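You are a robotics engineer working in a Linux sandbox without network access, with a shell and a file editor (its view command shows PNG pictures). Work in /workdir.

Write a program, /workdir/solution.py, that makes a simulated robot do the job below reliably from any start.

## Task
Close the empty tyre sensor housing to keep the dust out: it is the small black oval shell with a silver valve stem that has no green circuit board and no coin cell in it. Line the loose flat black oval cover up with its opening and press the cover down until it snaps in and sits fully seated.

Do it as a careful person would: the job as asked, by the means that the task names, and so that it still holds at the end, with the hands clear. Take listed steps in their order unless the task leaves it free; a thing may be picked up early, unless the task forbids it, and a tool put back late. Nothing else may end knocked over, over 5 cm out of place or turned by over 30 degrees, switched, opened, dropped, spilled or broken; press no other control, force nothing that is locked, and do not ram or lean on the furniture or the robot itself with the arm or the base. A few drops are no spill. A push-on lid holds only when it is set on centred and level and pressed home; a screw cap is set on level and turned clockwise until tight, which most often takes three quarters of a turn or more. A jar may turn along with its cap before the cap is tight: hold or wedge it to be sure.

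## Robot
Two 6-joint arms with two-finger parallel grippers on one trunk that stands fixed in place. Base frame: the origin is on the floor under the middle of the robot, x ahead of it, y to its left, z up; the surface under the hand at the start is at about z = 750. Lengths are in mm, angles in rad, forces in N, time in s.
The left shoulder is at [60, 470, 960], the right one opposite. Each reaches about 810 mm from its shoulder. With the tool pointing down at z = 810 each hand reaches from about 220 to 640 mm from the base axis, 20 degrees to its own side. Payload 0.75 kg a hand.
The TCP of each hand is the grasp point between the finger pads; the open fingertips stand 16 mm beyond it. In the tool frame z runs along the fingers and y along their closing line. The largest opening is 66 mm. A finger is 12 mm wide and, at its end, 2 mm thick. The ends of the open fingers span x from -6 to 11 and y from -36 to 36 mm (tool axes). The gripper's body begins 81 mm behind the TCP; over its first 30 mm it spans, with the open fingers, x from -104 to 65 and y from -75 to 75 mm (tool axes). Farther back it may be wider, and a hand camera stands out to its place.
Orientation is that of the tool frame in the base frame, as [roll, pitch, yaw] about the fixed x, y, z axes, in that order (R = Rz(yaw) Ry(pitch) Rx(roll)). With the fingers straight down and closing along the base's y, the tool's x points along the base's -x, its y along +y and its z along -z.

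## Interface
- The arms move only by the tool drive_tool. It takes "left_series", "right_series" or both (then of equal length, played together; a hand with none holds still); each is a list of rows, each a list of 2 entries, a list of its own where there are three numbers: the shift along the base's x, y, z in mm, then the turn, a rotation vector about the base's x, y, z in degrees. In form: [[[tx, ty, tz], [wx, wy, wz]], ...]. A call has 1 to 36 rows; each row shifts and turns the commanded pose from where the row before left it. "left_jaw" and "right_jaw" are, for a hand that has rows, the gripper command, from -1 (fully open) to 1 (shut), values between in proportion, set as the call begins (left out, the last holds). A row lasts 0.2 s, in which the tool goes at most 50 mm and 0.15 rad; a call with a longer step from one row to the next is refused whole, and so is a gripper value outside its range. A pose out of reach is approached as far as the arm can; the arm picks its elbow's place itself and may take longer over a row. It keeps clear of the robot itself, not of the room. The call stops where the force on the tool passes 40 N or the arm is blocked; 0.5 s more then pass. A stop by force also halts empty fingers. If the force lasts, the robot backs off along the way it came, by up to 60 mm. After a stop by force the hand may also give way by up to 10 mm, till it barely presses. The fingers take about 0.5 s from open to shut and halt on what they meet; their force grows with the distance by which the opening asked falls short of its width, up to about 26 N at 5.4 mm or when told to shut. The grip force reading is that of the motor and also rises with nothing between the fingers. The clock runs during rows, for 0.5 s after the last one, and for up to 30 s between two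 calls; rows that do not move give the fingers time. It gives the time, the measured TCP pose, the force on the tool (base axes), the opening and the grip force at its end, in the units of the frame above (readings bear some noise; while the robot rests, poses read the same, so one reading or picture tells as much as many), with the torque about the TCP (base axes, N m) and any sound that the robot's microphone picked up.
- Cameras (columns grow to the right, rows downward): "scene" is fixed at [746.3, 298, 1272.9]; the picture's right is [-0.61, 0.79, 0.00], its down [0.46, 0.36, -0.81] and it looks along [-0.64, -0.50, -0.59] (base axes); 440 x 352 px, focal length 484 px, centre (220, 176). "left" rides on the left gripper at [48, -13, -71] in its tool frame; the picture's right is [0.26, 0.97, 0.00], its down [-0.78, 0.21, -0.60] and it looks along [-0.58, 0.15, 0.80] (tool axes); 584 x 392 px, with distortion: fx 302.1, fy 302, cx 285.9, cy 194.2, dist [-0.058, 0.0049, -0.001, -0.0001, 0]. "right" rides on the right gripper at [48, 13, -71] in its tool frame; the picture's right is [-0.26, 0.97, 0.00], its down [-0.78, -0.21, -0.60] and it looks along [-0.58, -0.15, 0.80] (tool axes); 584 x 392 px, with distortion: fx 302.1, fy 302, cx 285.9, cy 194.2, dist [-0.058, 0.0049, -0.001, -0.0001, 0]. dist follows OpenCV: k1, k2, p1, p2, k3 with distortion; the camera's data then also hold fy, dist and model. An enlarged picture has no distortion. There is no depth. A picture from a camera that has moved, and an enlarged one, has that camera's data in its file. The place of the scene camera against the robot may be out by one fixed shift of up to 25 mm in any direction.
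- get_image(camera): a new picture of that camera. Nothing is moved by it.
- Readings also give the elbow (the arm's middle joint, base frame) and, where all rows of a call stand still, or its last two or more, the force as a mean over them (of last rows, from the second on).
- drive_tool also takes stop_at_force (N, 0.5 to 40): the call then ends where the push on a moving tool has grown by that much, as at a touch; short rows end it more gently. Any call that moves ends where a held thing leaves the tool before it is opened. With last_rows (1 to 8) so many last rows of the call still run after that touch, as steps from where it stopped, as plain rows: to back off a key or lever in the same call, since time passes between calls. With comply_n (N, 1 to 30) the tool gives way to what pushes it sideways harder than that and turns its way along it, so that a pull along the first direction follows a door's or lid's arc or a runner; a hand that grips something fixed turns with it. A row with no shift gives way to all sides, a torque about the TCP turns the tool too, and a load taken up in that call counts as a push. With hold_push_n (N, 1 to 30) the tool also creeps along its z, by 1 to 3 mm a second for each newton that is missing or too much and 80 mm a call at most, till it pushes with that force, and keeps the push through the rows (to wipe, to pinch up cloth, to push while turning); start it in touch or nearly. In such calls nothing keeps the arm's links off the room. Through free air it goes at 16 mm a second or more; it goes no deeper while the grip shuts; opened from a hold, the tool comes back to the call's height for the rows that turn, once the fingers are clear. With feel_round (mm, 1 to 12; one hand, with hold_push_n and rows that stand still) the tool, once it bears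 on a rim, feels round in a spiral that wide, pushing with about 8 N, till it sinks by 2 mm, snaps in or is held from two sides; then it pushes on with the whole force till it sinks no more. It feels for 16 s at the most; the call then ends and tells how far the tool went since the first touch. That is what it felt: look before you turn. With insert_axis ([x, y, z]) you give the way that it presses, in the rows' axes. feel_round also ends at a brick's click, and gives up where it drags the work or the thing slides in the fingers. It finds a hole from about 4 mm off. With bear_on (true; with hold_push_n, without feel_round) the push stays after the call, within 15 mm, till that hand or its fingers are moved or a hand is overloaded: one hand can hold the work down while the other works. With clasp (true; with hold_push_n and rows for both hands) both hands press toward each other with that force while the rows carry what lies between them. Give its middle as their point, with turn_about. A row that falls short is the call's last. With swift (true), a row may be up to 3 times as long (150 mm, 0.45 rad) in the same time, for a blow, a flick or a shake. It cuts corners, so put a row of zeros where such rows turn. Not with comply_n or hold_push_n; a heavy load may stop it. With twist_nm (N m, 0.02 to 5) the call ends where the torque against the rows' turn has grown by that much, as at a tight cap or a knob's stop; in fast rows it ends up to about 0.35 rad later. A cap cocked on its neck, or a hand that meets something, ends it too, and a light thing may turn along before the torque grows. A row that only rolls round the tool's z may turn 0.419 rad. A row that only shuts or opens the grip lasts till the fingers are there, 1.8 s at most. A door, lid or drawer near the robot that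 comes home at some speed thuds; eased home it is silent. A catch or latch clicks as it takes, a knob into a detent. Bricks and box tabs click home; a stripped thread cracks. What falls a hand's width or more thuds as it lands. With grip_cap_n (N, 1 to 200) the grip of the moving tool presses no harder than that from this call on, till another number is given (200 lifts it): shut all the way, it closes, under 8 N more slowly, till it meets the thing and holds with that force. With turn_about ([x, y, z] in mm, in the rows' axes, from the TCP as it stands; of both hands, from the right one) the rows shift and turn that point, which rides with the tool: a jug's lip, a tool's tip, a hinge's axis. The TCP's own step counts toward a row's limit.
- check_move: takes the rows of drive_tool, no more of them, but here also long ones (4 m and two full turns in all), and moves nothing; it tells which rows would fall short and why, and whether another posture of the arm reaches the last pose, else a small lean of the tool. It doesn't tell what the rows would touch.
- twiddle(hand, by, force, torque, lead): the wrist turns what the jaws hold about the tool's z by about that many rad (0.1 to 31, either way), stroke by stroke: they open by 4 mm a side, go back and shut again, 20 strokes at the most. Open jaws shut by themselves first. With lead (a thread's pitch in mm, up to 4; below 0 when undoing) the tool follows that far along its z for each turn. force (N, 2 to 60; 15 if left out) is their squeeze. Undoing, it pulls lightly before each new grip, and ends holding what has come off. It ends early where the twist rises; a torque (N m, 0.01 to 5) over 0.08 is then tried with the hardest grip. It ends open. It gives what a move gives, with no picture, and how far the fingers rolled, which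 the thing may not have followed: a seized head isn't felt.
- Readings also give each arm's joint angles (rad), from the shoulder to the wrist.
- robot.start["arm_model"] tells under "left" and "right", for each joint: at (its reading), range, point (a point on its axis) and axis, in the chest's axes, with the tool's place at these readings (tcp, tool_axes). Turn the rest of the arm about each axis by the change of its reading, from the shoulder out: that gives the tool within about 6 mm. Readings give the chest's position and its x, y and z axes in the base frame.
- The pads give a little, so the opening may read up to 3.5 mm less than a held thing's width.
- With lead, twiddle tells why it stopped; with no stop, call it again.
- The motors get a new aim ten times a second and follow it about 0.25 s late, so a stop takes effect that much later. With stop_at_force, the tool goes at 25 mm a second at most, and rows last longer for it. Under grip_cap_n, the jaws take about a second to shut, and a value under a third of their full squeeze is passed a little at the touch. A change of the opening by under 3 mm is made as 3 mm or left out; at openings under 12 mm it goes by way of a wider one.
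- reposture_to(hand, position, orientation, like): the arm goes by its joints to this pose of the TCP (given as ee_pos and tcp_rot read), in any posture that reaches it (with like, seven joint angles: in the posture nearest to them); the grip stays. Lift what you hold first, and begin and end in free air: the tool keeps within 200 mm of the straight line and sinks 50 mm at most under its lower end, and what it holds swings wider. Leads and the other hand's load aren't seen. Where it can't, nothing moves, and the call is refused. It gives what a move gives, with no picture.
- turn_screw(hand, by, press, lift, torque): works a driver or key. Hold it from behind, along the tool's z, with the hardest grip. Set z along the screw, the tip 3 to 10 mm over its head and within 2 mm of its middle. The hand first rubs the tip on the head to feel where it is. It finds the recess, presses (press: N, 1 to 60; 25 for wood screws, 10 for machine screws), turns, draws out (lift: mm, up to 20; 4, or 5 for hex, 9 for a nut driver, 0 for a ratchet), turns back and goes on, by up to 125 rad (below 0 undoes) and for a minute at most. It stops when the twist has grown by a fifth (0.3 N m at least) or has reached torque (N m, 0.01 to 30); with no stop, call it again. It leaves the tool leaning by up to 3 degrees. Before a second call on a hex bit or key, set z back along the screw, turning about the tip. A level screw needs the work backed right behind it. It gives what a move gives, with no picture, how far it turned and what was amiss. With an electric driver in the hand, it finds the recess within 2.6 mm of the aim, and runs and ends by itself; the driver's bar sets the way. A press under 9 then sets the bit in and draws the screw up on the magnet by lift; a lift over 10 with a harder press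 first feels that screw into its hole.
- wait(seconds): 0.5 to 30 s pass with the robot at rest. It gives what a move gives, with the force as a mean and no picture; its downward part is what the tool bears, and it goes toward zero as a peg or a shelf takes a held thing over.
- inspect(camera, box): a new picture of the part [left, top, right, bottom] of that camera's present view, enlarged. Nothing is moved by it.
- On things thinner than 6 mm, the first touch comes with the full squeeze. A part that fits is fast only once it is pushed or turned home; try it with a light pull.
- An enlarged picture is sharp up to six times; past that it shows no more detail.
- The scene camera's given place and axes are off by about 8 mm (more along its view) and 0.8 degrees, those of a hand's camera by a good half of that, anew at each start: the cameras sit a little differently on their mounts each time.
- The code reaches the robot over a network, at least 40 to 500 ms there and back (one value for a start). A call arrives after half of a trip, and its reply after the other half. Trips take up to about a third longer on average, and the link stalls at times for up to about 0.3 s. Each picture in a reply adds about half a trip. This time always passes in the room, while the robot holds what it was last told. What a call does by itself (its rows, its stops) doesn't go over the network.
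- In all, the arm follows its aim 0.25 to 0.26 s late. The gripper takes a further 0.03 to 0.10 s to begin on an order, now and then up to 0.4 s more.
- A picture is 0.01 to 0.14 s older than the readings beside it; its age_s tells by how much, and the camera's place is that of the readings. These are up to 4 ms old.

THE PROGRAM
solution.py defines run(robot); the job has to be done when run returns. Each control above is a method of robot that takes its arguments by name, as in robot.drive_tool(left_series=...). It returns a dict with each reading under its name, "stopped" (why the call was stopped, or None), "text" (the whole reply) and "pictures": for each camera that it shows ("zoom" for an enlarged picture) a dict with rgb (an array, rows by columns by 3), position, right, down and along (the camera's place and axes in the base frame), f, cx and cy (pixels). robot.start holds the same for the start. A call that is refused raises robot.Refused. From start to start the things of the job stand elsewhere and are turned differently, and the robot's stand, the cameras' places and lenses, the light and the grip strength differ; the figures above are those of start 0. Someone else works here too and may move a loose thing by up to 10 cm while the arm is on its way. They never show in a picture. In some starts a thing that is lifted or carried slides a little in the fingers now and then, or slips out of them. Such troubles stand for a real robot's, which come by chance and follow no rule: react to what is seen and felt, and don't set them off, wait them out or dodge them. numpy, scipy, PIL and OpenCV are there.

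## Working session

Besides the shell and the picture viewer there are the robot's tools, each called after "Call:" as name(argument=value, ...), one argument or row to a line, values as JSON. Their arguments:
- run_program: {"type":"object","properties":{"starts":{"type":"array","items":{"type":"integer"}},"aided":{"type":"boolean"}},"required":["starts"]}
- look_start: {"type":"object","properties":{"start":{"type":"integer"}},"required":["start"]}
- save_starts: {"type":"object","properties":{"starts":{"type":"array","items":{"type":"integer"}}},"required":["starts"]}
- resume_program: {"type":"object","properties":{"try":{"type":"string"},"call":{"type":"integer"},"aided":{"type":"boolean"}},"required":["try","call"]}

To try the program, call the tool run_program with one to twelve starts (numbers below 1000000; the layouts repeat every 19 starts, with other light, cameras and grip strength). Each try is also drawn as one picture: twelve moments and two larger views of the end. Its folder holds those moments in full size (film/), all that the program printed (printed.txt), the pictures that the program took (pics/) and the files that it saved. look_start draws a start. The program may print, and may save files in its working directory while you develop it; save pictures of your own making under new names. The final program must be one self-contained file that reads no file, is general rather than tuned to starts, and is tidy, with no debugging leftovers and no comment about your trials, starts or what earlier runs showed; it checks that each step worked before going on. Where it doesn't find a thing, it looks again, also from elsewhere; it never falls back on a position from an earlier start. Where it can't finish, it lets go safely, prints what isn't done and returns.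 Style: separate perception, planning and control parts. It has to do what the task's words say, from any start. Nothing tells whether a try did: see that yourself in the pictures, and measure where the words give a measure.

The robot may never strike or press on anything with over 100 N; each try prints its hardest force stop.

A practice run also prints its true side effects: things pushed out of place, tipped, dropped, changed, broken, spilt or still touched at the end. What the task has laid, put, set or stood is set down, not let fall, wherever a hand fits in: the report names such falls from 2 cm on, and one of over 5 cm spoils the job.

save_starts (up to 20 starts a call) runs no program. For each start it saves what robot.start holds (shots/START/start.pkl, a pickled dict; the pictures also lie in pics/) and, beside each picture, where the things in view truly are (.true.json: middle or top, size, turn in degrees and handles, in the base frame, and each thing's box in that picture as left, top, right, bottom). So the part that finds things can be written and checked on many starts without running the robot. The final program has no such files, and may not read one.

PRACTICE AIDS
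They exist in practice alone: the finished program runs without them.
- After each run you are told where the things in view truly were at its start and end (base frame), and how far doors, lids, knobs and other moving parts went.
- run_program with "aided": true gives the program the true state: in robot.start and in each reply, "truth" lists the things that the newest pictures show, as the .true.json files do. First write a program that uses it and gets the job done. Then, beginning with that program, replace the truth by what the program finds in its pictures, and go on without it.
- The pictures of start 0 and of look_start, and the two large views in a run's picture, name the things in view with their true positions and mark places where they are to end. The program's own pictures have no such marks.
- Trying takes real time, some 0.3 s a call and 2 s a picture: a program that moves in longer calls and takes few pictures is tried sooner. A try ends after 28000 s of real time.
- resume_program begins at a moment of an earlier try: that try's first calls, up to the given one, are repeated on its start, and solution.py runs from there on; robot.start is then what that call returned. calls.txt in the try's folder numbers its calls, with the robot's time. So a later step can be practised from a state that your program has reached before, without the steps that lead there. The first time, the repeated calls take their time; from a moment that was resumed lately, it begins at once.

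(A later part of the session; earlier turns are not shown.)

Call:
run_program(
  starts=[0,1,3,4,5,6,8,9,10,14,16,18],
  aided=true,
)

```text
start 0: the program ran to its end; ended at 283 s after 275 calls; force stops 0; side effects: none; picture: runs/050_start0/film.png
truly, at the start (base frame, mm): empty sensor housing middle [390.0, -135.0, 763.0], turned 67.0 degrees; valve nut middle [380.0, -127.0, 764.0], turned to 0.0 degrees (shut 0.0, open 720.0); sensor cover middle [450.0, 100.0, 751.0], turned -90.0 degrees; spares box lid middle [670.0, 176.0, 898.0], turned to -0.0 degrees (shut 0.0, open 150.0); old coin cell middle [650.0, -156.0, 753.0], turned -77.0 degrees; sensor board middle [656.0, -180.0, 753.0], turned -77.0 degrees; spares box middle [672.0, 185.0, 825.0], turned -21.0 degrees; zip bag flap middle [676.0, -56.0, 752.0], turned to -0.0 degrees (shut 0.0, open 120.0); zip bag middle [687.0, -70.0, 753.0], turned -90.0 degrees; new coin cell middle [699.0, -84.0, 753.0], turned 28.0 degrees; zip bag flap middle [716.0, -157.0, 752.0], turned to -0.0 degrees (shut 0.0, open 120.0)
truly, at the end (base frame, mm): empty sensor housing middle [384.0, -125.0, 763.0], turned 68.0 degrees; lamp switch middle [333.0, 586.0, 786.0], slid to 12.0 (shut 0.0, open 12.0); nail brush middle [540.0, 430.0, 767.0], turned -115.0 degrees; valve nut middle [373.0, -117.0, 764.0], turned to 0.0 degrees (shut 0.0, open 720.0); sensor cover middle [402.0, -132.0, 761.0], turned -113.0 degrees; bare sensor board middle [572.0, -547.0, 753.0], turned -95.0 degrees; tester button middle [600.0, -593.0, 774.0], slid to -0.0 (shut 0.0, open 2.0)
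truly, parts that move: valve nut turns from 0 (shut) to 720 (open) degrees: 0 at the start, 0 to 0 on the way, 0 at the end; spares box lid turns from 0 (shut) to 150 (open) degrees: -0 at the start, -0 to -0 on the way, -0 at the end; zip bag flap turns from 0 (shut) to 120 (open) degrees: -0 at the start, -0 to -0 on the way, -0 at the end; zip bag flap turns from 0 (shut) to 120 (open) degrees: -0 at the start, -0 to -0 on the way, -0 at the end; zip bag flap turns from 0 (shut) to 120 (open) degrees: -0 at the start, -0 to -0 on the way, -0 at the end; lamp switch slides from 0 (shut) to 12 (open) mm: 12 at the start, 12 to 12 on the way, 12 at the end; tester button slides from 0 (shut) to 2 (open) mm: -0 at the start, -0 to -0 on the way, -0 at the end; valve nut turns from 0 (shut) to 720 (open) degrees: 0 at the start, 0 to 0 on the way, 0 at the end
Setback: DROPPED.

start 1: the program ran to its end; ended at 203 s after 178 calls; force stops 0; side effects: none; picture: runs/050_start1/film.png
truly, at the start (base frame, mm): empty sensor housing middle [283.0, -98.0, 763.0], turned 52.0 degrees; valve nut middle [275.0, -88.0, 764.0], turned to 0.0 degrees (shut 0.0, open 720.0); spares box lid middle [620.0, 226.0, 898.0], turned to -0.0 degrees (shut 0.0, open 150.0); sensor cover middle [400.0, 150.0, 751.0], turned -90.0 degrees; spares box middle [622.0, 234.0, 825.0], turned -21.0 degrees; old coin cell middle [600.0, -106.0, 753.0], turned -77.0 degrees; sensor board middle [606.0, -131.0, 753.0], turned -77.0 degrees; zip bag flap middle [626.0, -6.0, 752.0], turned to -0.0 degrees (shut 0.0, open 120.0); zip bag middle [637.0, -20.0, 753.0], turned -90.0 degrees; new coin cell middle [649.0, -35.0, 753.0], turned 28.0 degrees; nail brush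 middle [490.0, 480.0, 767.0], turned -115.0 degrees; thread spool middle [664.0, 218.0, 774.0], turned -90.0 degrees; zip bag flap middle [666.0, -107.0, 752.0], turned to -0.0 degrees (shut 0.0, open 120.0); zip bag middle [675.0, -121.0, 753.0], turned -90.0 degrees; new coin cell middle [684.0, -87.0, 755.0], turned -66.0 degrees; new coin cell middle [688.0, -134.0, 753.0], turned -132.0 degrees
truly, at the end (base frame, mm): empty sensor housing middle [283.0, -98.0, 763.0], turned 52.0 degrees; lamp switch middle [283.0, 636.0, 786.0], slid to 12.0 (shut 0.0, open 12.0); nail brush middle [490.0, 480.0, 767.0], turned -115.0 degrees; sensor cover middle [298.0, -110.0, 761.0], turned -129.0 degrees; valve nut middle [275.0, -88.0, 764.0], turned to 0.0 degrees (shut 0.0, open 720.0); bare sensor board middle [522.0, -497.0, 753.0], turned -95.0 degrees; tester button middle [550.0, -543.0, 774.0], slid to -0.0 (shut 0.0, open 2.0); spares box lid middle [620.0, 226.0, 898.0], turned to -0.0 degrees (shut 0.0, open 150.0); spares box middle [622.0, 234.0, 825.0], turned -21.0 degrees; cell tester middle [600.0, -535.0, 764.0], turned -90.0 degrees; sponge middle [565.0, 620.0, 766.0]
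truly, parts that move: valve nut turns from 0 (shut) to 720 (open) degrees: 0 at the start, 0 to 0 on the way, 0 at the end; spares box lid turns from 0 (shut) to 150 (open) degrees: -0 at the start, -0 to -0 on the way, -0 at the end; zip bag flap turns from 0 (shut) to 120 (open) degrees: -0 at the start, -0 to -0 on the way, -0 at the end; zip bag flap turns from 0 (shut) to 120 (open) degrees: -0 at the start, -0 to -0 on the way, -0 at the end; lamp switch slides from 0 (shut) to 12 (open) mm: 12 at the start, 12 to 12 on the way, 12 at the end; tester button slides from 0 (shut) to 2 (open) mm: -0 at the start, -0 to -0 on the way, -0 at the end; valve nut turns from 0 (shut) to 720 (open) degrees: 0 at the start, 0 to 0 on the way, 0 at the end; zip bag flap turns from 0 (shut) to 120 (open) degrees: -0 at the start, -0 to -0 on the way, -0 at the end
Setback: DROPPED.

start 3: the program ran to its end; ended at 667 s after 546 calls; force stops 0; side effects: none; picture: runs/050_start3/film.png
truly, at the start (base frame, mm): empty sensor housing middle [376.0, -116.0, 763.0], turned 152.0 degrees; sensor cover middle [400.0, 100.0, 751.0], turned -90.0 degrees; spares box lid middle [620.0, 176.0, 898.0], turned to -0.0 degrees (shut 0.0, open 150.0); valve nut middle [367.0, -126.0, 764.0], turned to 0.0 degrees (shut 0.0, open 720.0); spares box middle [622.0, 184.0, 825.0], turned -21.0 degrees; thread spool middle [664.0, 168.0, 774.0], turned -90.0 degrees; nail brush middle [490.0, 430.0, 767.0], turned -115.0 degrees; old coin cell middle [600.0, -156.0, 753.0], turned -77.0 degrees; zip bag flap middle [626.0, -56.0, 752.0], turned to -0.0 degrees (shut 0.0, open 120.0); sensor board middle [606.0, -181.0, 753.0], turned -77.0 degrees; zip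 bag middle [637.0, -70.0, 753.0], turned -90.0 degrees; old coin cell middle [696.0, -13.0, 755.0], turned -83.0 degrees; new coin cell middle [649.0, -85.0, 753.0], turned 28.0 degrees; open tyre sensor middle [716.0, -24.0, 763.0], turned -83.0 degrees; sensor board middle [699.0, -38.0, 755.0], turned -83.0 degrees; zip bag flap middle [666.0, -157.0, 752.0], turned to -0.0 degrees (shut 0.0, open 120.0)
truly, at the end (base frame, mm): empty sensor housing middle [377.0, -115.0, 763.0], turned 158.0 degrees; lamp switch middle [283.0, 586.0, 786.0], slid to 12.0 (shut 0.0, open 12.0); nail brush middle [490.0, 430.0, 767.0], turned -115.0 degrees; valve nut middle [369.0, -126.0, 764.0], turned to 0.0 degrees (shut 0.0, open 720.0); sensor cover middle [384.0, -97.0, 761.0], turned 158.0 degrees; bare sensor board middle [522.0, -547.0, 753.0], turned -95.0 degrees; sponge middle [565.0, 570.0, 766.0]; spares box lid middle [620.0, 176.0, 898.0], turned to -0.0 degrees (shut 0.0, open 150.0); marker pen middle [490.0, 680.0, 759.0], turned -15.0 degrees; spares box middle [622.0, 184.0, 825.0], turned -21.0 degrees; cell tester middle [600.0, -585.0, 764.0], turned -90.0 degrees
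truly, parts that move: spares box lid turns from 0 (shut) to 150 (open) degrees: -0 at the start, -0 to -0 on the way, -0 at the end; valve nut turns from 0 (shut) to 720 (open) degrees: 0 at the start, 0 to 0 on the way, 0 at the end; zip bag flap turns from 0 (shut) to 120 (open) degrees: -0 at the start, -0 to -0 on the way, -0 at the end; zip bag flap turns from 0 (shut) to 120 (open) degrees: -0 at the start, -0 to -0 on the way, -0 at the end; lamp switch slides from 0 (shut) to 12 (open) mm: 12 at the start, 12 to 12 on the way, 12 at the end; tester button slides from 0 (shut) to 2 (open) mm: -0 at the start, -0 to -0 on the way, -0 at the end; zip bag flap turns from 0 (shut) to 120 (open) degrees: -0 at the start, -0 to -0 on the way, -0 at the end; valve nut turns from 0 (shut) to 720 (open) degrees: 0 at the start, 0 to 0 on the way, 0 at the end
Setback: DROPPED.
Setback: the cover sits badly in the fingers.
Setback: the cover sits badly in the fingers.
Setback: the cover sits badly in the fingers.
Setback: the cover sits badly in the fingers.
Setback: the cover sits badly in the fingers.
Setback: the right arm stopped in row 4 (right hand): the held thing left the tool; the commanded pose is now the measured one.
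Setback: the right arm stopped in row 4 (right hand): the held thing left the tool; the commanded pose is now the measured one.

start 4: the program ran to its end; ended at 229 s after 199 calls; force stops 0; side effects: none; picture: runs/050_start4/film.png
truly, at the start (base frame, mm): empty sensor housing middle [381.0, -95.0, 763.0], turned -102.0 degrees; sensor cover middle [400.0, 100.0, 751.0], turned -90.0 degrees; spares box lid middle [620.0, 176.0, 898.0], turned to -0.0 degrees (shut 0.0, open 150.0); spares box middle [622.0, 184.0, 825.0], turned -21.0 degrees; valve nut middle [393.0, -101.0, 764.0], turned to 0.0 degrees (shut 0.0, open 720.0); old coin cell middle [600.0, -156.0, 753.0], turned -77.0 degrees; zip bag flap middle [626.0, -56.0, 752.0], turned to -0.0 degrees (shut 0.0, open 120.0); sensor board middle [606.0, -181.0, 753.0], turned -77.0 degrees; zip bag middle [637.0, -70.0, 753.0], turned -90.0 degrees; old coin cell middle [696.0, -13.0, 755.0], turned -83.0 degrees; new coin cell middle [649.0, -85.0, 753.0], turned 28.0 degrees; open tyre sensor middle [716.0, -24.0, 763.0], turned -83.0 degrees; sensor board middle [699.0, -38.0, 755.0], turned -83.0 degrees
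truly, at the end (base frame, mm): empty sensor housing middle [381.0, -94.0, 763.0], turned -102.0 degrees; nail brush middle [490.0, 430.0, 767.0], turned -115.0 degrees; sensor cover middle [363.0, -90.0, 761.0], turned 78.0 degrees; valve nut middle [393.0, -100.0, 764.0], turned to 0.0 degrees (shut 0.0, open 720.0); bare sensor board middle [522.0, -547.0, 753.0], turned -95.0 degrees; sponge middle [565.0, 570.0, 766.0]; spares box lid middle [620.0, 176.0, 898.0], turned to -0.0 degrees (shut 0.0, open 150.0); marker pen middle [490.0, 680.0, 759.0], turned -15.0 degrees; spares box middle [622.0, 184.0, 825.0], turned -21.0 degrees
truly, parts that move: spares box lid turns from 0 (shut) to 150 (open) degrees: -0 at the start, -0 to -0 on the way, -0 at the end; valve nut turns from 0 (shut) to 720 (open) degrees: 0 at the start, 0 to 0 on the way, 0 at the end; zip bag flap turns from 0 (shut) to 120 (open) degrees: -0 at the start, -0 to -0 on the way, -0 at the end; lamp switch slides from 0 (shut) to 12 (open) mm: 12 at the start, 12 to 12 on the way, 12 at the end; tester button slides from 0 (shut) to 2 (open) mm: -0 at the start, -0 to -0 on the way, -0 at the end; valve nut turns from 0 (shut) to 720 (open) degrees: 0 at the start, 0 to 0 on the way, 0 at the end; valve nut turns from 0 (shut) to 720 (open) degrees: 0 at the start, 0 to 0 on the way, 0 at the end; zip bag flap turns from 0 (shut) to 120 (open) degrees: -0 at the start, -0 to -0 on the way, -0 at the end
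Setback: DROPPED.
Setback: the right arm stopped in row 3 (right hand): the held thing left the tool; the commanded pose is now the measured one.

start 5: the program ran to its end; ended at 216 s after 162 calls; force stops 0; side effects: none; picture: runs/050_start5/film.png
truly, at the start (base frame, mm): empty sensor housing middle [326.0, 21.0, 763.0], turned 22.0 degrees; valve nut middle [324.0, 34.0, 764.0], turned to 0.0 degrees (shut 0.0, open 720.0); sensor cover middle [450.0, 100.0, 751.0], turned -90.0 degrees; nail brush middle [540.0, 430.0, 767.0], turned -115.0 degrees; spares box lid middle [670.0, 176.0, 898.0], turned to -0.0 degrees (shut 0.0, open 150.0); spares box middle [672.0, 184.0, 825.0], turned -21.0 degrees; old coin cell middle [650.0, -156.0, 753.0], turned -77.0 degrees; sensor board middle [656.0, -181.0, 753.0], turned -77.0 degrees; zip bag flap middle [676.0, -56.0, 752.0], turned to -0.0 degrees (shut 0.0, open 120.0); zip bag middle [687.0, -70.0, 753.0], turned -90.0 degrees; sponge middle [615.0, 570.0, 766.0]; new coin cell middle [699.0, -85.0, 753.0], turned 28.0 degrees
truly, at the end (base frame, mm): empty sensor housing middle [326.0, 20.0, 763.0], turned 22.0 degrees; nail brush middle [540.0, 430.0, 767.0], turned -115.0 degrees; valve nut middle [325.0, 33.0, 764.0], turned to 0.0 degrees (shut 0.0, open 720.0); bare sensor board middle [572.0, -547.0, 753.0], turned -95.0 degrees; sensor cover middle [334.0, 2.0, 761.0], turned 22.0 degrees; tester button middle [600.0, -593.0, 774.0], slid to -0.0 (shut 0.0, open 2.0)
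truly, parts that move: valve nut turns from 0 (shut) to 720 (open) degrees: 0 at the start, 0 to 0 on the way, 0 at the end; spares box lid turns from 0 (shut) to 150 (open) degrees: -0 at the start, -0 to -0 on the way, -0 at the end; zip bag flap turns from 0 (shut) to 120 (open) degrees: -0 at the start, -0 to -0 on the way, -0 at the end; lamp switch slides from 0 (shut) to 12 (open) mm: 12 at the start, 12 to 12 on the way, 12 at the end; tester button slides from 0 (shut) to 2 (open) mm: -0 at the start, -0 to -0 on the way, -0 at the end; valve nut turns from 0 (shut) to 720 (open) degrees: 0 at the start, 0 to 0 on the way, 0 at the end; valve nut turns from 0 (shut) to 720 (open) degrees: 0 at the start, 0 to 0 on the way, 0 at the end; zip bag flap turns from 0 (shut) to 120 (open) degrees: -0 at the start, -0 to -0 on the way, -0 at the end
Setback: DROPPED.

start 6: the program ran to its end; ended at 443 s after 312 calls; force stops 0; side effects: none; picture: runs/050_start6/film.png
truly, at the start (base frame, mm): empty sensor housing middle [364.0, -33.0, 763.0], turned 93.0 degrees; valve nut middle [351.0, -31.0, 764.0], turned to 0.0 degrees (shut 0.0, open 720.0); sensor cover middle [400.0, 150.0, 751.0], turned -90.0 degrees; spares box lid middle [620.0, 226.0, 898.0], turned to -0.0 degrees (shut 0.0, open 150.0); spares box middle [622.0, 234.0, 825.0], turned -21.0 degrees; old coin cell middle [600.0, -106.0, 753.0], turned -77.0 degrees; sensor board middle [606.0, -131.0, 753.0], turned -77.0 degrees; zip bag flap middle [626.0, -6.0, 752.0], turned to -0.0 degrees (shut 0.0, open 120.0); zip bag middle [637.0, -20.0, 753.0], turned -90.0 degrees; new coin cell middle [649.0, -35.0, 753.0], turned 28.0 degrees; thread spool middle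 [664.0, 218.0, 774.0], turned -90.0 degrees; nail brush middle [490.0, 480.0, 767.0], turned -115.0 degrees; zip bag flap middle [666.0, -107.0, 752.0], turned to -0.0 degrees (shut 0.0, open 120.0); new coin cell middle [684.0, -87.0, 755.0], turned -66.0 degrees; zip bag middle [675.0, -121.0, 753.0], turned -90.0 degrees; zip bag middle [699.0, -73.0, 755.0], turned -90.0 degrees
truly, at the end (base frame, mm): empty sensor housing middle [364.0, -32.0, 763.0], turned 93.0 degrees; nail brush middle [490.0, 480.0, 767.0], turned -115.0 degrees; bare sensor board middle [522.0, -497.0, 753.0], turned -95.0 degrees; tester button middle [550.0, -543.0, 774.0], slid to -0.0 (shut 0.0, open 2.0); spares box lid middle [620.0, 226.0, 898.0], turned to -0.0 degrees (shut 0.0, open 150.0); new coin cell middle [511.0, -602.0, 753.0], turned -50.0 degrees; valve nut middle [351.0, -30.0, 764.0], turned to 0.0 degrees (shut 0.0, open 720.0); spares box middle [622.0, 234.0, 825.0], turned -21.0 degrees; sensor cover middle [383.0, -31.0, 761.0], turned 93.0 degrees; sponge middle [565.0, 620.0, 766.0]; cell tester middle [600.0, -535.0, 764.0], turned -90.0 degrees; reader switch middle [559.0, -630.0, 777.0], slid to 0.0 (shut 0.0, open 12.0)
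truly, parts that move: valve nut turns from 0 (shut) to 720 (open) degrees: 0 at the start, 0 to 0 on the way, 0 at the end; spares box lid turns from 0 (shut) to 150 (open) degrees: -0 at the start, -0 to -0 on the way, -0 at the end; zip bag flap turns from 0 (shut) to 120 (open) degrees: -0 at the start, -0 to -0 on the way, -0 at the end; zip bag flap turns from 0 (shut) to 120 (open) degrees: -0 at the start, -0 to -0 on the way, -0 at the end; lamp switch slides from 0 (shut) to 12 (open) mm: 12 at the start, 12 to 12 on the way, 12 at the end; tester button slides from 0 (shut) to 2 (open) mm: -0 at the start, -0 to -0 on the way, -0 at the end; reader switch slides from 0 (shut) to 12 (open) mm: 0 at the start, 0 to 0 on the way, 0 at the end; valve nut turns from 0 (shut) to 720 (open) degrees: 0 at the start, 0 to 0 on the way, 0 at the end
Setback: the cover lies too near the housing.
Setback: the right arm stopped (right hand): the held thing left the tool; the commanded pose is now the measured one.
Setback: DROPPED.

start 8: the program ran to its end; ended at 356 s after 287 calls; force stops 0; side effects: none; picture: runs/050_start8/film.png
truly, at the start (base frame, mm): empty sensor housing middle [342.0, -159.0, 763.0], turned 59.0 degrees; sensor cover middle [400.0, 50.0, 751.0], turned -90.0 degrees; spares box lid middle [620.0, 126.0, 898.0], turned to -0.0 degrees (shut 0.0, open 150.0); spares box middle [622.0, 134.0, 825.0], turned -21.0 degrees; valve nut middle [332.0, -150.0, 764.0], turned to 0.0 degrees (shut 0.0, open 720.0); nail brush middle [490.0, 380.0, 767.0], turned -115.0 degrees; old coin cell middle [600.0, -206.0, 753.0], turned -77.0 degrees; sensor board middle [606.0, -231.0, 753.0], turned -77.0 degrees; zip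 bag flap middle [626.0, -106.0, 752.0], turned to -0.0 degrees (shut 0.0, open 120.0); zip bag middle [637.0, -120.0, 753.0], turned -90.0 degrees; old coin cell middle [696.0, -63.0, 755.0], turned -83.0 degrees; new coin cell middle [649.0, -135.0, 753.0], turned 28.0 degrees; open tyre sensor middle [716.0, -74.0, 763.0], turned -83.0 degrees; sensor board middle [699.0, -88.0, 755.0], turned -83.0 degrees; zip bag flap middle [666.0, -207.0, 752.0], turned to -0.0 degrees (shut 0.0, open 120.0); zip bag middle [675.0, -221.0, 753.0], turned -90.0 degrees
truly, at the end (base frame, mm): empty sensor housing middle [342.0, -156.0, 763.0], turned 63.0 degrees; lamp switch middle [283.0, 536.0, 786.0], slid to 12.0 (shut 0.0, open 12.0); nail brush middle [490.0, 380.0, 767.0], turned -115.0 degrees; sensor cover middle [359.0, -165.0, 761.0], turned -118.0 degrees; valve nut middle [332.0, -147.0, 764.0], turned to 0.0 degrees (shut 0.0, open 720.0); sponge middle [565.0, 520.0, 766.0]; marker pen middle [490.0, 630.0, 759.0], turned -15.0 degrees; bare sensor board middle [522.0, -597.0, 753.0], turned -95.0 degrees; sensor board middle [606.0, -231.0, 753.0], turned -77.0 degrees; old coin cell middle [600.0, -206.0, 753.0], turned -77.0 degrees; spares box lid middle [620.0, 126.0, 898.0], turned to -0.0 degrees (shut 0.0, open 150.0)
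truly, parts that move: spares box lid turns from 0 (shut) to 150 (open) degrees: -0 at the start, -0 to -0 on the way, -0 at the end; valve nut turns from 0 (shut) to 720 (open) degrees: 0 at the start, 0 to 0 on the way, 0 at the end; zip bag flap turns from 0 (shut) to 120 (open) degrees: -0 at the start, -0 to -0 on the way, -0 at the end; zip bag flap turns from 0 (shut) to 120 (open) degrees: -0 at the start, -0 to -0 on the way, -0 at the end; lamp switch slides from 0 (shut) to 12 (open) mm: 12 at the start, 12 to 12 on the way, 12 at the end; zip bag flap turns from 0 (shut) to 120 (open) degrees: -0 at the start, -0 to -0 on the way, -0 at the end; tester button slides from 0 (shut) to 2 (open) mm: -0 at the start, -0 to -0 on the way, -0 at the end; valve nut turns from 0 (shut) to 720 (open) degrees: 0 at the start, 0 to 0 on the way, 0 at the end
Setback: DROPPED.
Setback: the right arm stopped in row 1 (right hand): the held thing left the tool; the commanded pose is now the measured one.

start 9: the program ran to its end; ended at 346 s after 320 calls; force stops 0; side effects: housing empty nut was changed; picture: runs/050_start9/film.png
truly, at the start (base frame, mm): empty sensor housing middle [376.0, -121.0, 763.0], turned -171.0 degrees; valve nut middle [375.0, -134.0, 764.0], turned to 0.0 degrees (shut 0.0, open 720.0); sensor cover middle [400.0, 150.0, 751.0], turned -90.0 degrees; spares box lid middle [620.0, 226.0, 898.0], turned to -0.0 degrees (shut 0.0, open 150.0); sensor board middle [606.0, -131.0, 753.0], turned -77.0 degrees; old coin cell middle [600.0, -106.0, 753.0], turned -77.0 degrees; spares box middle [622.0, 234.0, 825.0], turned -21.0 degrees; zip bag flap middle [666.0, -107.0, 752.0], turned to -0.0 degrees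 (shut 0.0, open 120.0); zip bag middle [675.0, -121.0, 753.0], turned -90.0 degrees; new coin cell middle [688.0, -134.0, 753.0], turned -132.0 degrees; new coin cell middle [684.0, -87.0, 755.0], turned -66.0 degrees; zip bag middle [699.0, -73.0, 755.0], turned -90.0 degrees; bare sensor board middle [522.0, -497.0, 753.0], turned -95.0 degrees; zip bag flap middle [710.0, -61.0, 755.0], turned to -0.0 degrees (shut 0.0, open 120.0); thread spool middle [664.0, 218.0, 774.0], turned -90.0 degrees; zip bag middle [730.0, -133.0, 753.0], turned -90.0 degrees
truly, at the end (base frame, mm): empty sensor housing middle [379.0, -117.0, 763.0], turned -163.0 degrees; nail brush middle [490.0, 480.0, 767.0], turned -115.0 degrees; valve nut middle [379.0, -130.0, 764.0], turned to 155.4 degrees (shut 0.0, open 720.0); bare sensor board middle [522.0, -497.0, 753.0], turned -95.0 degrees; sensor cover middle [373.0, -98.0, 761.0], turned -163.0 degrees; tester button middle [550.0, -543.0, 774.0], slid to -0.0 (shut 0.0, open 2.0); spares box lid middle [620.0, 226.0, 898.0], turned to -0.0 degrees (shut 0.0, open 150.0); spares box middle [622.0, 234.0, 825.0], turned -21.0 degrees; cell tester middle [600.0, -535.0, 764.0], turned -90.0 degrees; sponge middle [565.0, 620.0, 766.0]
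truly, parts that move: valve nut turns from 0 (shut) to 720 (open) degrees: 0 at the start, 0 to 155.4 on the way, 155.4 at the end; spares box lid turns from 0 (shut) to 150 (open) degrees: -0 at the start, -0 to -0 on the way, -0 at the end; zip bag flap turns from 0 (shut) to 120 (open) degrees: -0 at the start, -0 to -0 on the way, -0 at the end; zip bag flap turns from 0 (shut) to 120 (open) degrees: -0 at the start, -0 to -0 on the way, -0 at the end; lamp switch slides from 0 (shut) to 12 (open) mm: 12 at the start, 12 to 12 on the way, 12 at the end; tester button slides from 0 (shut) to 2 (open) mm: -0 at the start, -0 to -0 on the way, -0 at the end; zip bag flap turns from 0 (shut) to 120 (open) degrees: -0 at the start, -0 to -0 on the way, -0 at the end; valve nut turns from 0 (shut) to 720 (open) degrees: 0 at the start, 0 to 0 on the way, 0 at the end
Setback: DROPPED.
Setback: the cover at the housing is not where it was.
Setback: the right arm stopped in row 4 (right hand): the held thing left the tool; the commanded pose is now the measured one.

start 10: the program ran to its end; ended at 197 s after 151 calls; force stops 0; side effects: none; picture: runs/050_start10/film.png
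truly, at the start (base frame, mm): empty sensor housing middle [334.0, 29.0, 763.0], turned -104.0 degrees; valve nut middle [345.0, 23.0, 764.0], turned to 0.0 degrees (shut 0.0, open 720.0); sensor cover middle [400.0, 100.0, 751.0], turned -90.0 degrees; spares box lid middle [620.0, 176.0, 898.0], turned to -0.0 degrees (shut 0.0, open 150.0); nail brush middle [490.0, 430.0, 767.0], turned -115.0 degrees; spares box middle [622.0, 184.0, 825.0], turned -21.0 degrees; thread spool middle [629.0, 203.0, 774.0], turned -90.0 degrees; old coin cell middle [600.0, -156.0, 753.0], turned -77.0 degrees; zip bag flap middle [626.0, -56.0, 752.0], turned to -0.0 degrees (shut 0.0, open 120.0); sensor board middle [606.0, -181.0, 753.0], turned -77.0 degrees; zip bag middle [637.0, -70.0, 753.0], turned -90.0 degrees; new coin cell middle [649.0, -85.0, 753.0], turned 28.0 degrees; sponge middle [565.0, 570.0, 766.0]; zip bag flap middle [666.0, -157.0, 752.0], turned to -0.0 degrees (shut 0.0, open 120.0); old coin cell middle [696.0, -13.0, 755.0], turned -83.0 degrees; new coin cell middle [684.0, -137.0, 755.0], turned -66.0 degrees
truly, at the end (base frame, mm): empty sensor housing middle [335.0, 28.0, 763.0], turned -104.0 degrees; bare sensor board middle [522.0, -547.0, 753.0], turned -95.0 degrees; sponge middle [565.0, 570.0, 766.0]; tester button middle [550.0, -593.0, 774.0], slid to -0.0 (shut 0.0, open 2.0); sensor cover middle [316.0, 33.0, 761.0], turned -104.0 degrees; spares box lid middle [620.0, 176.0, 898.0], turned to -0.0 degrees (shut 0.0, open 150.0); valve nut middle [346.0, 22.0, 764.0], turned to 0.0 degrees (shut 0.0, open 720.0); new coin cell middle [511.0, -652.0, 753.0], turned -50.0 degrees; marker pen middle [490.0, 680.0, 759.0], turned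 -15.0 degrees; spares box middle [622.0, 184.0, 825.0], turned -21.0 degrees
truly, parts that move: valve nut turns from 0 (shut) to 720 (open) degrees: 0 at the start, 0 to 0 on the way, 0 at the end; spares box lid turns from 0 (shut) to 150 (open) degrees: -0 at the start, -0 to -0 on the way, -0 at the end; zip bag flap turns from 0 (shut) to 120 (open) degrees: -0 at the start, -0 to -0 on the way, -0 at the end; zip bag flap turns from 0 (shut) to 120 (open) degrees: -0 at the start, -0 to -0 on the way, -0 at the end; lamp switch slides from 0 (shut) to 12 (open) mm: 12 at the start, 12 to 12 on the way, 12 at the end; tester button slides from 0 (shut) to 2 (open) mm: -0 at the start, -0 to -0 on the way, -0 at the end; zip bag flap turns from 0 (shut) to 120 (open) degrees: -0 at the start, -0 to -0 on the way, -0 at the end; valve nut turns from 0 (shut) to 720 (open) degrees: 0 at the start, 0 to 0 on the way, 0 at the end
Setback: DROPPED.

start 14: the program ran to its end; ended at 272 s after 213 calls; force stops 0; side effects: none; picture: runs/050_start14/film.png
truly, at the start (base frame, mm): empty sensor housing middle [423.0, -122.0, 763.0], turned -167.0 degrees; valve nut middle [423.0, -135.0, 764.0], turned to 0.0 degrees (shut 0.0, open 720.0); sensor cover middle [400.0, 100.0, 751.0], turned -90.0 degrees; spares box lid middle [620.0, 176.0, 898.0], turned to -0.0 degrees (shut 0.0, open 150.0); old coin cell middle [600.0, -156.0, 753.0], turned -77.0 degrees; sensor board middle [606.0, -180.0, 753.0], turned -77.0 degrees; spares box middle [622.0, 185.0, 825.0], turned -21.0 degrees; zip bag flap middle [626.0, -56.0, 752.0], turned to -0.0 degrees (shut 0.0, open 120.0); zip bag flap middle [666.0, -157.0, 752.0], turned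 to -0.0 degrees (shut 0.0, open 120.0); new coin cell middle [649.0, -84.0, 753.0], turned 28.0 degrees; zip bag middle [637.0, -70.0, 753.0], turned -90.0 degrees; zip bag middle [675.0, -171.0, 753.0], turned -90.0 degrees; nail brush middle [490.0, 430.0, 767.0], turned -115.0 degrees; new coin cell middle [684.0, -137.0, 755.0], turned -65.0 degrees; thread spool middle [664.0, 168.0, 774.0], turned -90.0 degrees; new coin cell middle [688.0, -184.0, 753.0], turned -132.0 degrees
truly, at the end (base frame, mm): empty sensor housing middle [424.0, -121.0, 763.0], turned -167.0 degrees; nail brush middle [490.0, 430.0, 767.0], turned -115.0 degrees; valve nut middle [424.0, -134.0, 764.0], turned to 0.0 degrees (shut 0.0, open 720.0); sensor cover middle [420.0, -102.0, 761.0], turned -166.0 degrees; bare sensor board middle [522.0, -547.0, 753.0], turned -95.0 degrees; tester button middle [550.0, -593.0, 774.0], slid to -0.0 (shut 0.0, open 2.0); sponge middle [565.0, 570.0, 766.0]; spares box lid middle [620.0, 176.0, 898.0], turned to -0.0 degrees (shut 0.0, open 150.0); new coin cell middle [511.0, -652.0, 753.0], turned -50.0 degrees; spares box middle [622.0, 185.0, 825.0], turned -21.0 degrees
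truly, parts that move: valve nut turns from 0 (shut) to 720 (open) degrees: 0 at the start, 0 to 0 on the way, 0 at the end; spares box lid turns from 0 (shut) to 150 (open) degrees: -0 at the start, -0 to -0 on the way, -0 at the end; zip bag flap turns from 0 (shut) to 120 (open) degrees: -0 at the start, -0 to -0 on the way, -0 at the end; zip bag flap turns from 0 (shut) to 120 (open) degrees: -0 at the start, -0 to -0 on the way, -0 at the end; zip bag flap turns from 0 (shut) to 120 (open) degrees: -0 at the start, -0 to -0 on the way, -0 at the end; lamp switch slides from 0 (shut) to 12 (open) mm: 12 at the start, 12 to 12 on the way, 12 at the end; tester button slides from 0 (shut) to 2 (open) mm: -0 at the start, -0 to -0 on the way, -0 at the end; zip bag flap turns from 0 (shut) to 120 (open) degrees: -0 at the start, -0 to -0 on the way, -0 at the end
Setback: DROPPED.

start 16: the program ran to its end; ended at 842 s after 805 calls; force stops 0; side effects: housing empty was pushed out of place; picture: runs/050_start16/film.png
truly, at the start (base frame, mm): empty sensor housing middle [370.0, -152.0, 763.0], turned -121.0 degrees; valve nut middle [380.0, -161.0, 764.0], turned to 0.0 degrees (shut 0.0, open 720.0); sensor cover middle [400.0, 50.0, 751.0], turned -90.0 degrees; old coin cell middle [600.0, -206.0, 753.0], turned -77.0 degrees; sensor board middle [606.0, -230.0, 753.0], turned -77.0 degrees; spares box lid middle [620.0, 126.0, 898.0], turned to -0.0 degrees (shut 0.0, open 150.0); zip bag flap middle [666.0, -207.0, 752.0], turned to -0.0 degrees (shut 0.0, open 120.0); new coin cell middle [649.0, -134.0, 753.0], turned 28.0 degrees; zip bag middle [675.0, -221.0, 753.0], turned -90.0 degrees; spares box middle [622.0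, 135.0, 825.0], turned -21.0 degrees; new coin cell middle [688.0, -234.0, 753.0], turned -132.0 degrees; new coin cell middle [684.0, -187.0, 755.0], turned -65.0 degrees; zip bag middle [699.0, -173.0, 755.0], turned -90.0 degrees; zip bag flap middle [710.0, -161.0, 755.0], turned to -0.0 degrees (shut 0.0, open 120.0); zip bag middle [730.0, -233.0, 753.0], turned -90.0 degrees; nail brush middle [490.0, 380.0, 767.0], turned -115.0 degrees
truly, at the end (base frame, mm): empty sensor housing middle [560.0, -318.0, 763.0], turned -121.0 degrees; lamp switch middle [283.0, 536.0, 786.0], slid to 12.0 (shut 0.0, open 12.0); nail brush middle [490.0, 380.0, 767.0], turned -115.0 degrees; sensor cover middle [562.0, -314.0, 767.0], turned -50.0 degrees; valve nut middle [569.0, -327.0, 764.0], turned to 0.0 degrees (shut 0.0, open 720.0); sponge middle [565.0, 520.0, 766.0]; marker pen middle [490.0, 630.0, 759.0], turned -15.0 degrees; bare sensor board middle [522.0, -597.0, 753.0], turned -95.0 degrees; sensor board middle [606.0, -230.0, 753.0], turned -77.0 degrees; old coin cell middle [600.0, -206.0, 753.0], turned -77.0 degrees
truly, parts that move: valve nut turns from 0 (shut) to 720 (open) degrees: 0 at the start, 0 to 0 on the way, 0 at the end; spares box lid turns from 0 (shut) to 150 (open) degrees: -0 at the start, -0 to -0 on the way, -0 at the end; zip bag flap turns from 0 (shut) to 120 (open) degrees: -0 at the start, -0 to -0 on the way, -0 at the end; zip bag flap turns from 0 (shut) to 120 (open) degrees: -0 at the start, -0 to -0 on the way, -0 at the end; lamp switch slides from 0 (shut) to 12 (open) mm: 12 at the start, 12 to 12 on the way, 12 at the end; tester button slides from 0 (shut) to 2 (open) mm: -0 at the start, -0 to -0 on the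 way, -0 at the end; valve nut turns from 0 (shut) to 720 (open) degrees: 0 at the start, 0 to 0 on the way, 0 at the end; valve nut turns from 0 (shut) to 720 (open) degrees: 0 at the start, 0 to 0 on the way, 0 at the end
Setback: DROPPED.
Setback: the cover lies too near the housing.
Setback: the cover at the housing is not where it was.
Setback: the cover at the housing is not where it was.
Setback: the cover at the housing is not where it was.
Setback: the cover at the housing is not where it was.
Setback: the cover at the housing is not where it was.
Setback: the cover at the housing is not where it was.
Setback: the cover at the housing is not where it was.
Setback: the cover at the housing is not where it was.
Setback: the cover at the housing is not where it was.
Setback: the cover at the housing is not where it was.
Not done: the cover has not snapped into the housing.

start 18: the program ran to its end; ended at 238 s after 181 calls; force stops 0; side effects: none; picture: runs/050_start18/film.png
truly, at the start (base frame, mm): empty sensor housing middle [397.0, -160.0, 763.0], turned -141.0 degrees; valve nut middle [403.0, -172.0, 764.0], turned to 0.0 degrees (shut 0.0, open 720.0); sensor cover middle [400.0, 100.0, 751.0], turned -90.0 degrees; old coin cell middle [600.0, -156.0, 753.0], turned -77.0 degrees; sensor board middle [606.0, -181.0, 753.0], turned -77.0 degrees; spares box lid middle [620.0, 176.0, 898.0], turned to -0.0 degrees (shut 0.0, open 150.0); zip bag flap middle [666.0, -157.0, 752.0], turned to -0.0 degrees (shut 0.0, open 120.0); new coin cell middle [649.0, -85.0, 753.0], turned 28.0 degrees; zip bag middle [675.0, -171.0, 753.0], turned -90.0 degrees; new coin cell middle [684.0, -137.0, 755.0], turned -66.0 degrees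; new coin cell middle [688.0, -184.0, 753.0], turned -132.0 degrees; spares box middle [622.0, 184.0, 825.0], turned -21.0 degrees; zip bag middle [699.0, -123.0, 755.0], turned -90.0 degrees; zip bag flap middle [710.0, -111.0, 755.0], turned to -0.0 degrees (shut 0.0, open 120.0)
truly, at the end (base frame, mm): empty sensor housing middle [397.0, -159.0, 763.0], turned -141.0 degrees; nail brush middle [490.0, 430.0, 767.0], turned -115.0 degrees; valve nut middle [403.0, -172.0, 764.0], turned to 0.0 degrees (shut 0.0, open 720.0); sensor cover middle [385.0, -145.0, 761.0], turned -141.0 degrees; bare sensor board middle [522.0, -547.0, 753.0], turned -95.0 degrees; tester button middle [550.0, -593.0, 774.0], slid to -0.0 (shut 0.0, open 2.0); sponge middle [565.0, 570.0, 766.0]; spares box lid middle [620.0, 176.0, 898.0], turned to -0.0 degrees (shut 0.0, open 150.0); marker pen middle [490.0, 680.0, 759.0], turned -15.0 degrees; spares box middle [622.0, 184.0, 825.0], turned -21.0 degrees; cell tester middle [600.0, -585.0, 764.0], turned -90.0 degrees
truly, parts that move: valve nut turns from 0 (shut) to 720 (open) degrees: 0 at the start, 0 to 0 on the way, 0 at the end; spares box lid turns from 0 (shut) to 150 (open) degrees: -0 at the start, -0 to -0 on the way, -0 at the end; zip bag flap turns from 0 (shut) to 120 (open) degrees: -0 at the start, -0 to -0 on the way, -0 at the end; zip bag flap turns from 0 (shut) to 120 (open) degrees: -0 at the start, -0 to -0 on the way, -0 at the end; zip bag flap turns from 0 (shut) to 120 (open) degrees: -0 at the start, -0 to -0 on the way, -0 at the end; lamp switch slides from 0 (shut) to 12 (open) mm: 12 at the start, 12 to 12 on the way, 12 at the end; tester button slides from 0 (shut) to 2 (open) mm: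 -0 at the start, -0 to -0 on the way, -0 at the end; zip bag flap turns from 0 (shut) to 120 (open) degrees: -0 at the start, -0 to -0 on the way, -0 at the end
Setback: DROPPED.
```

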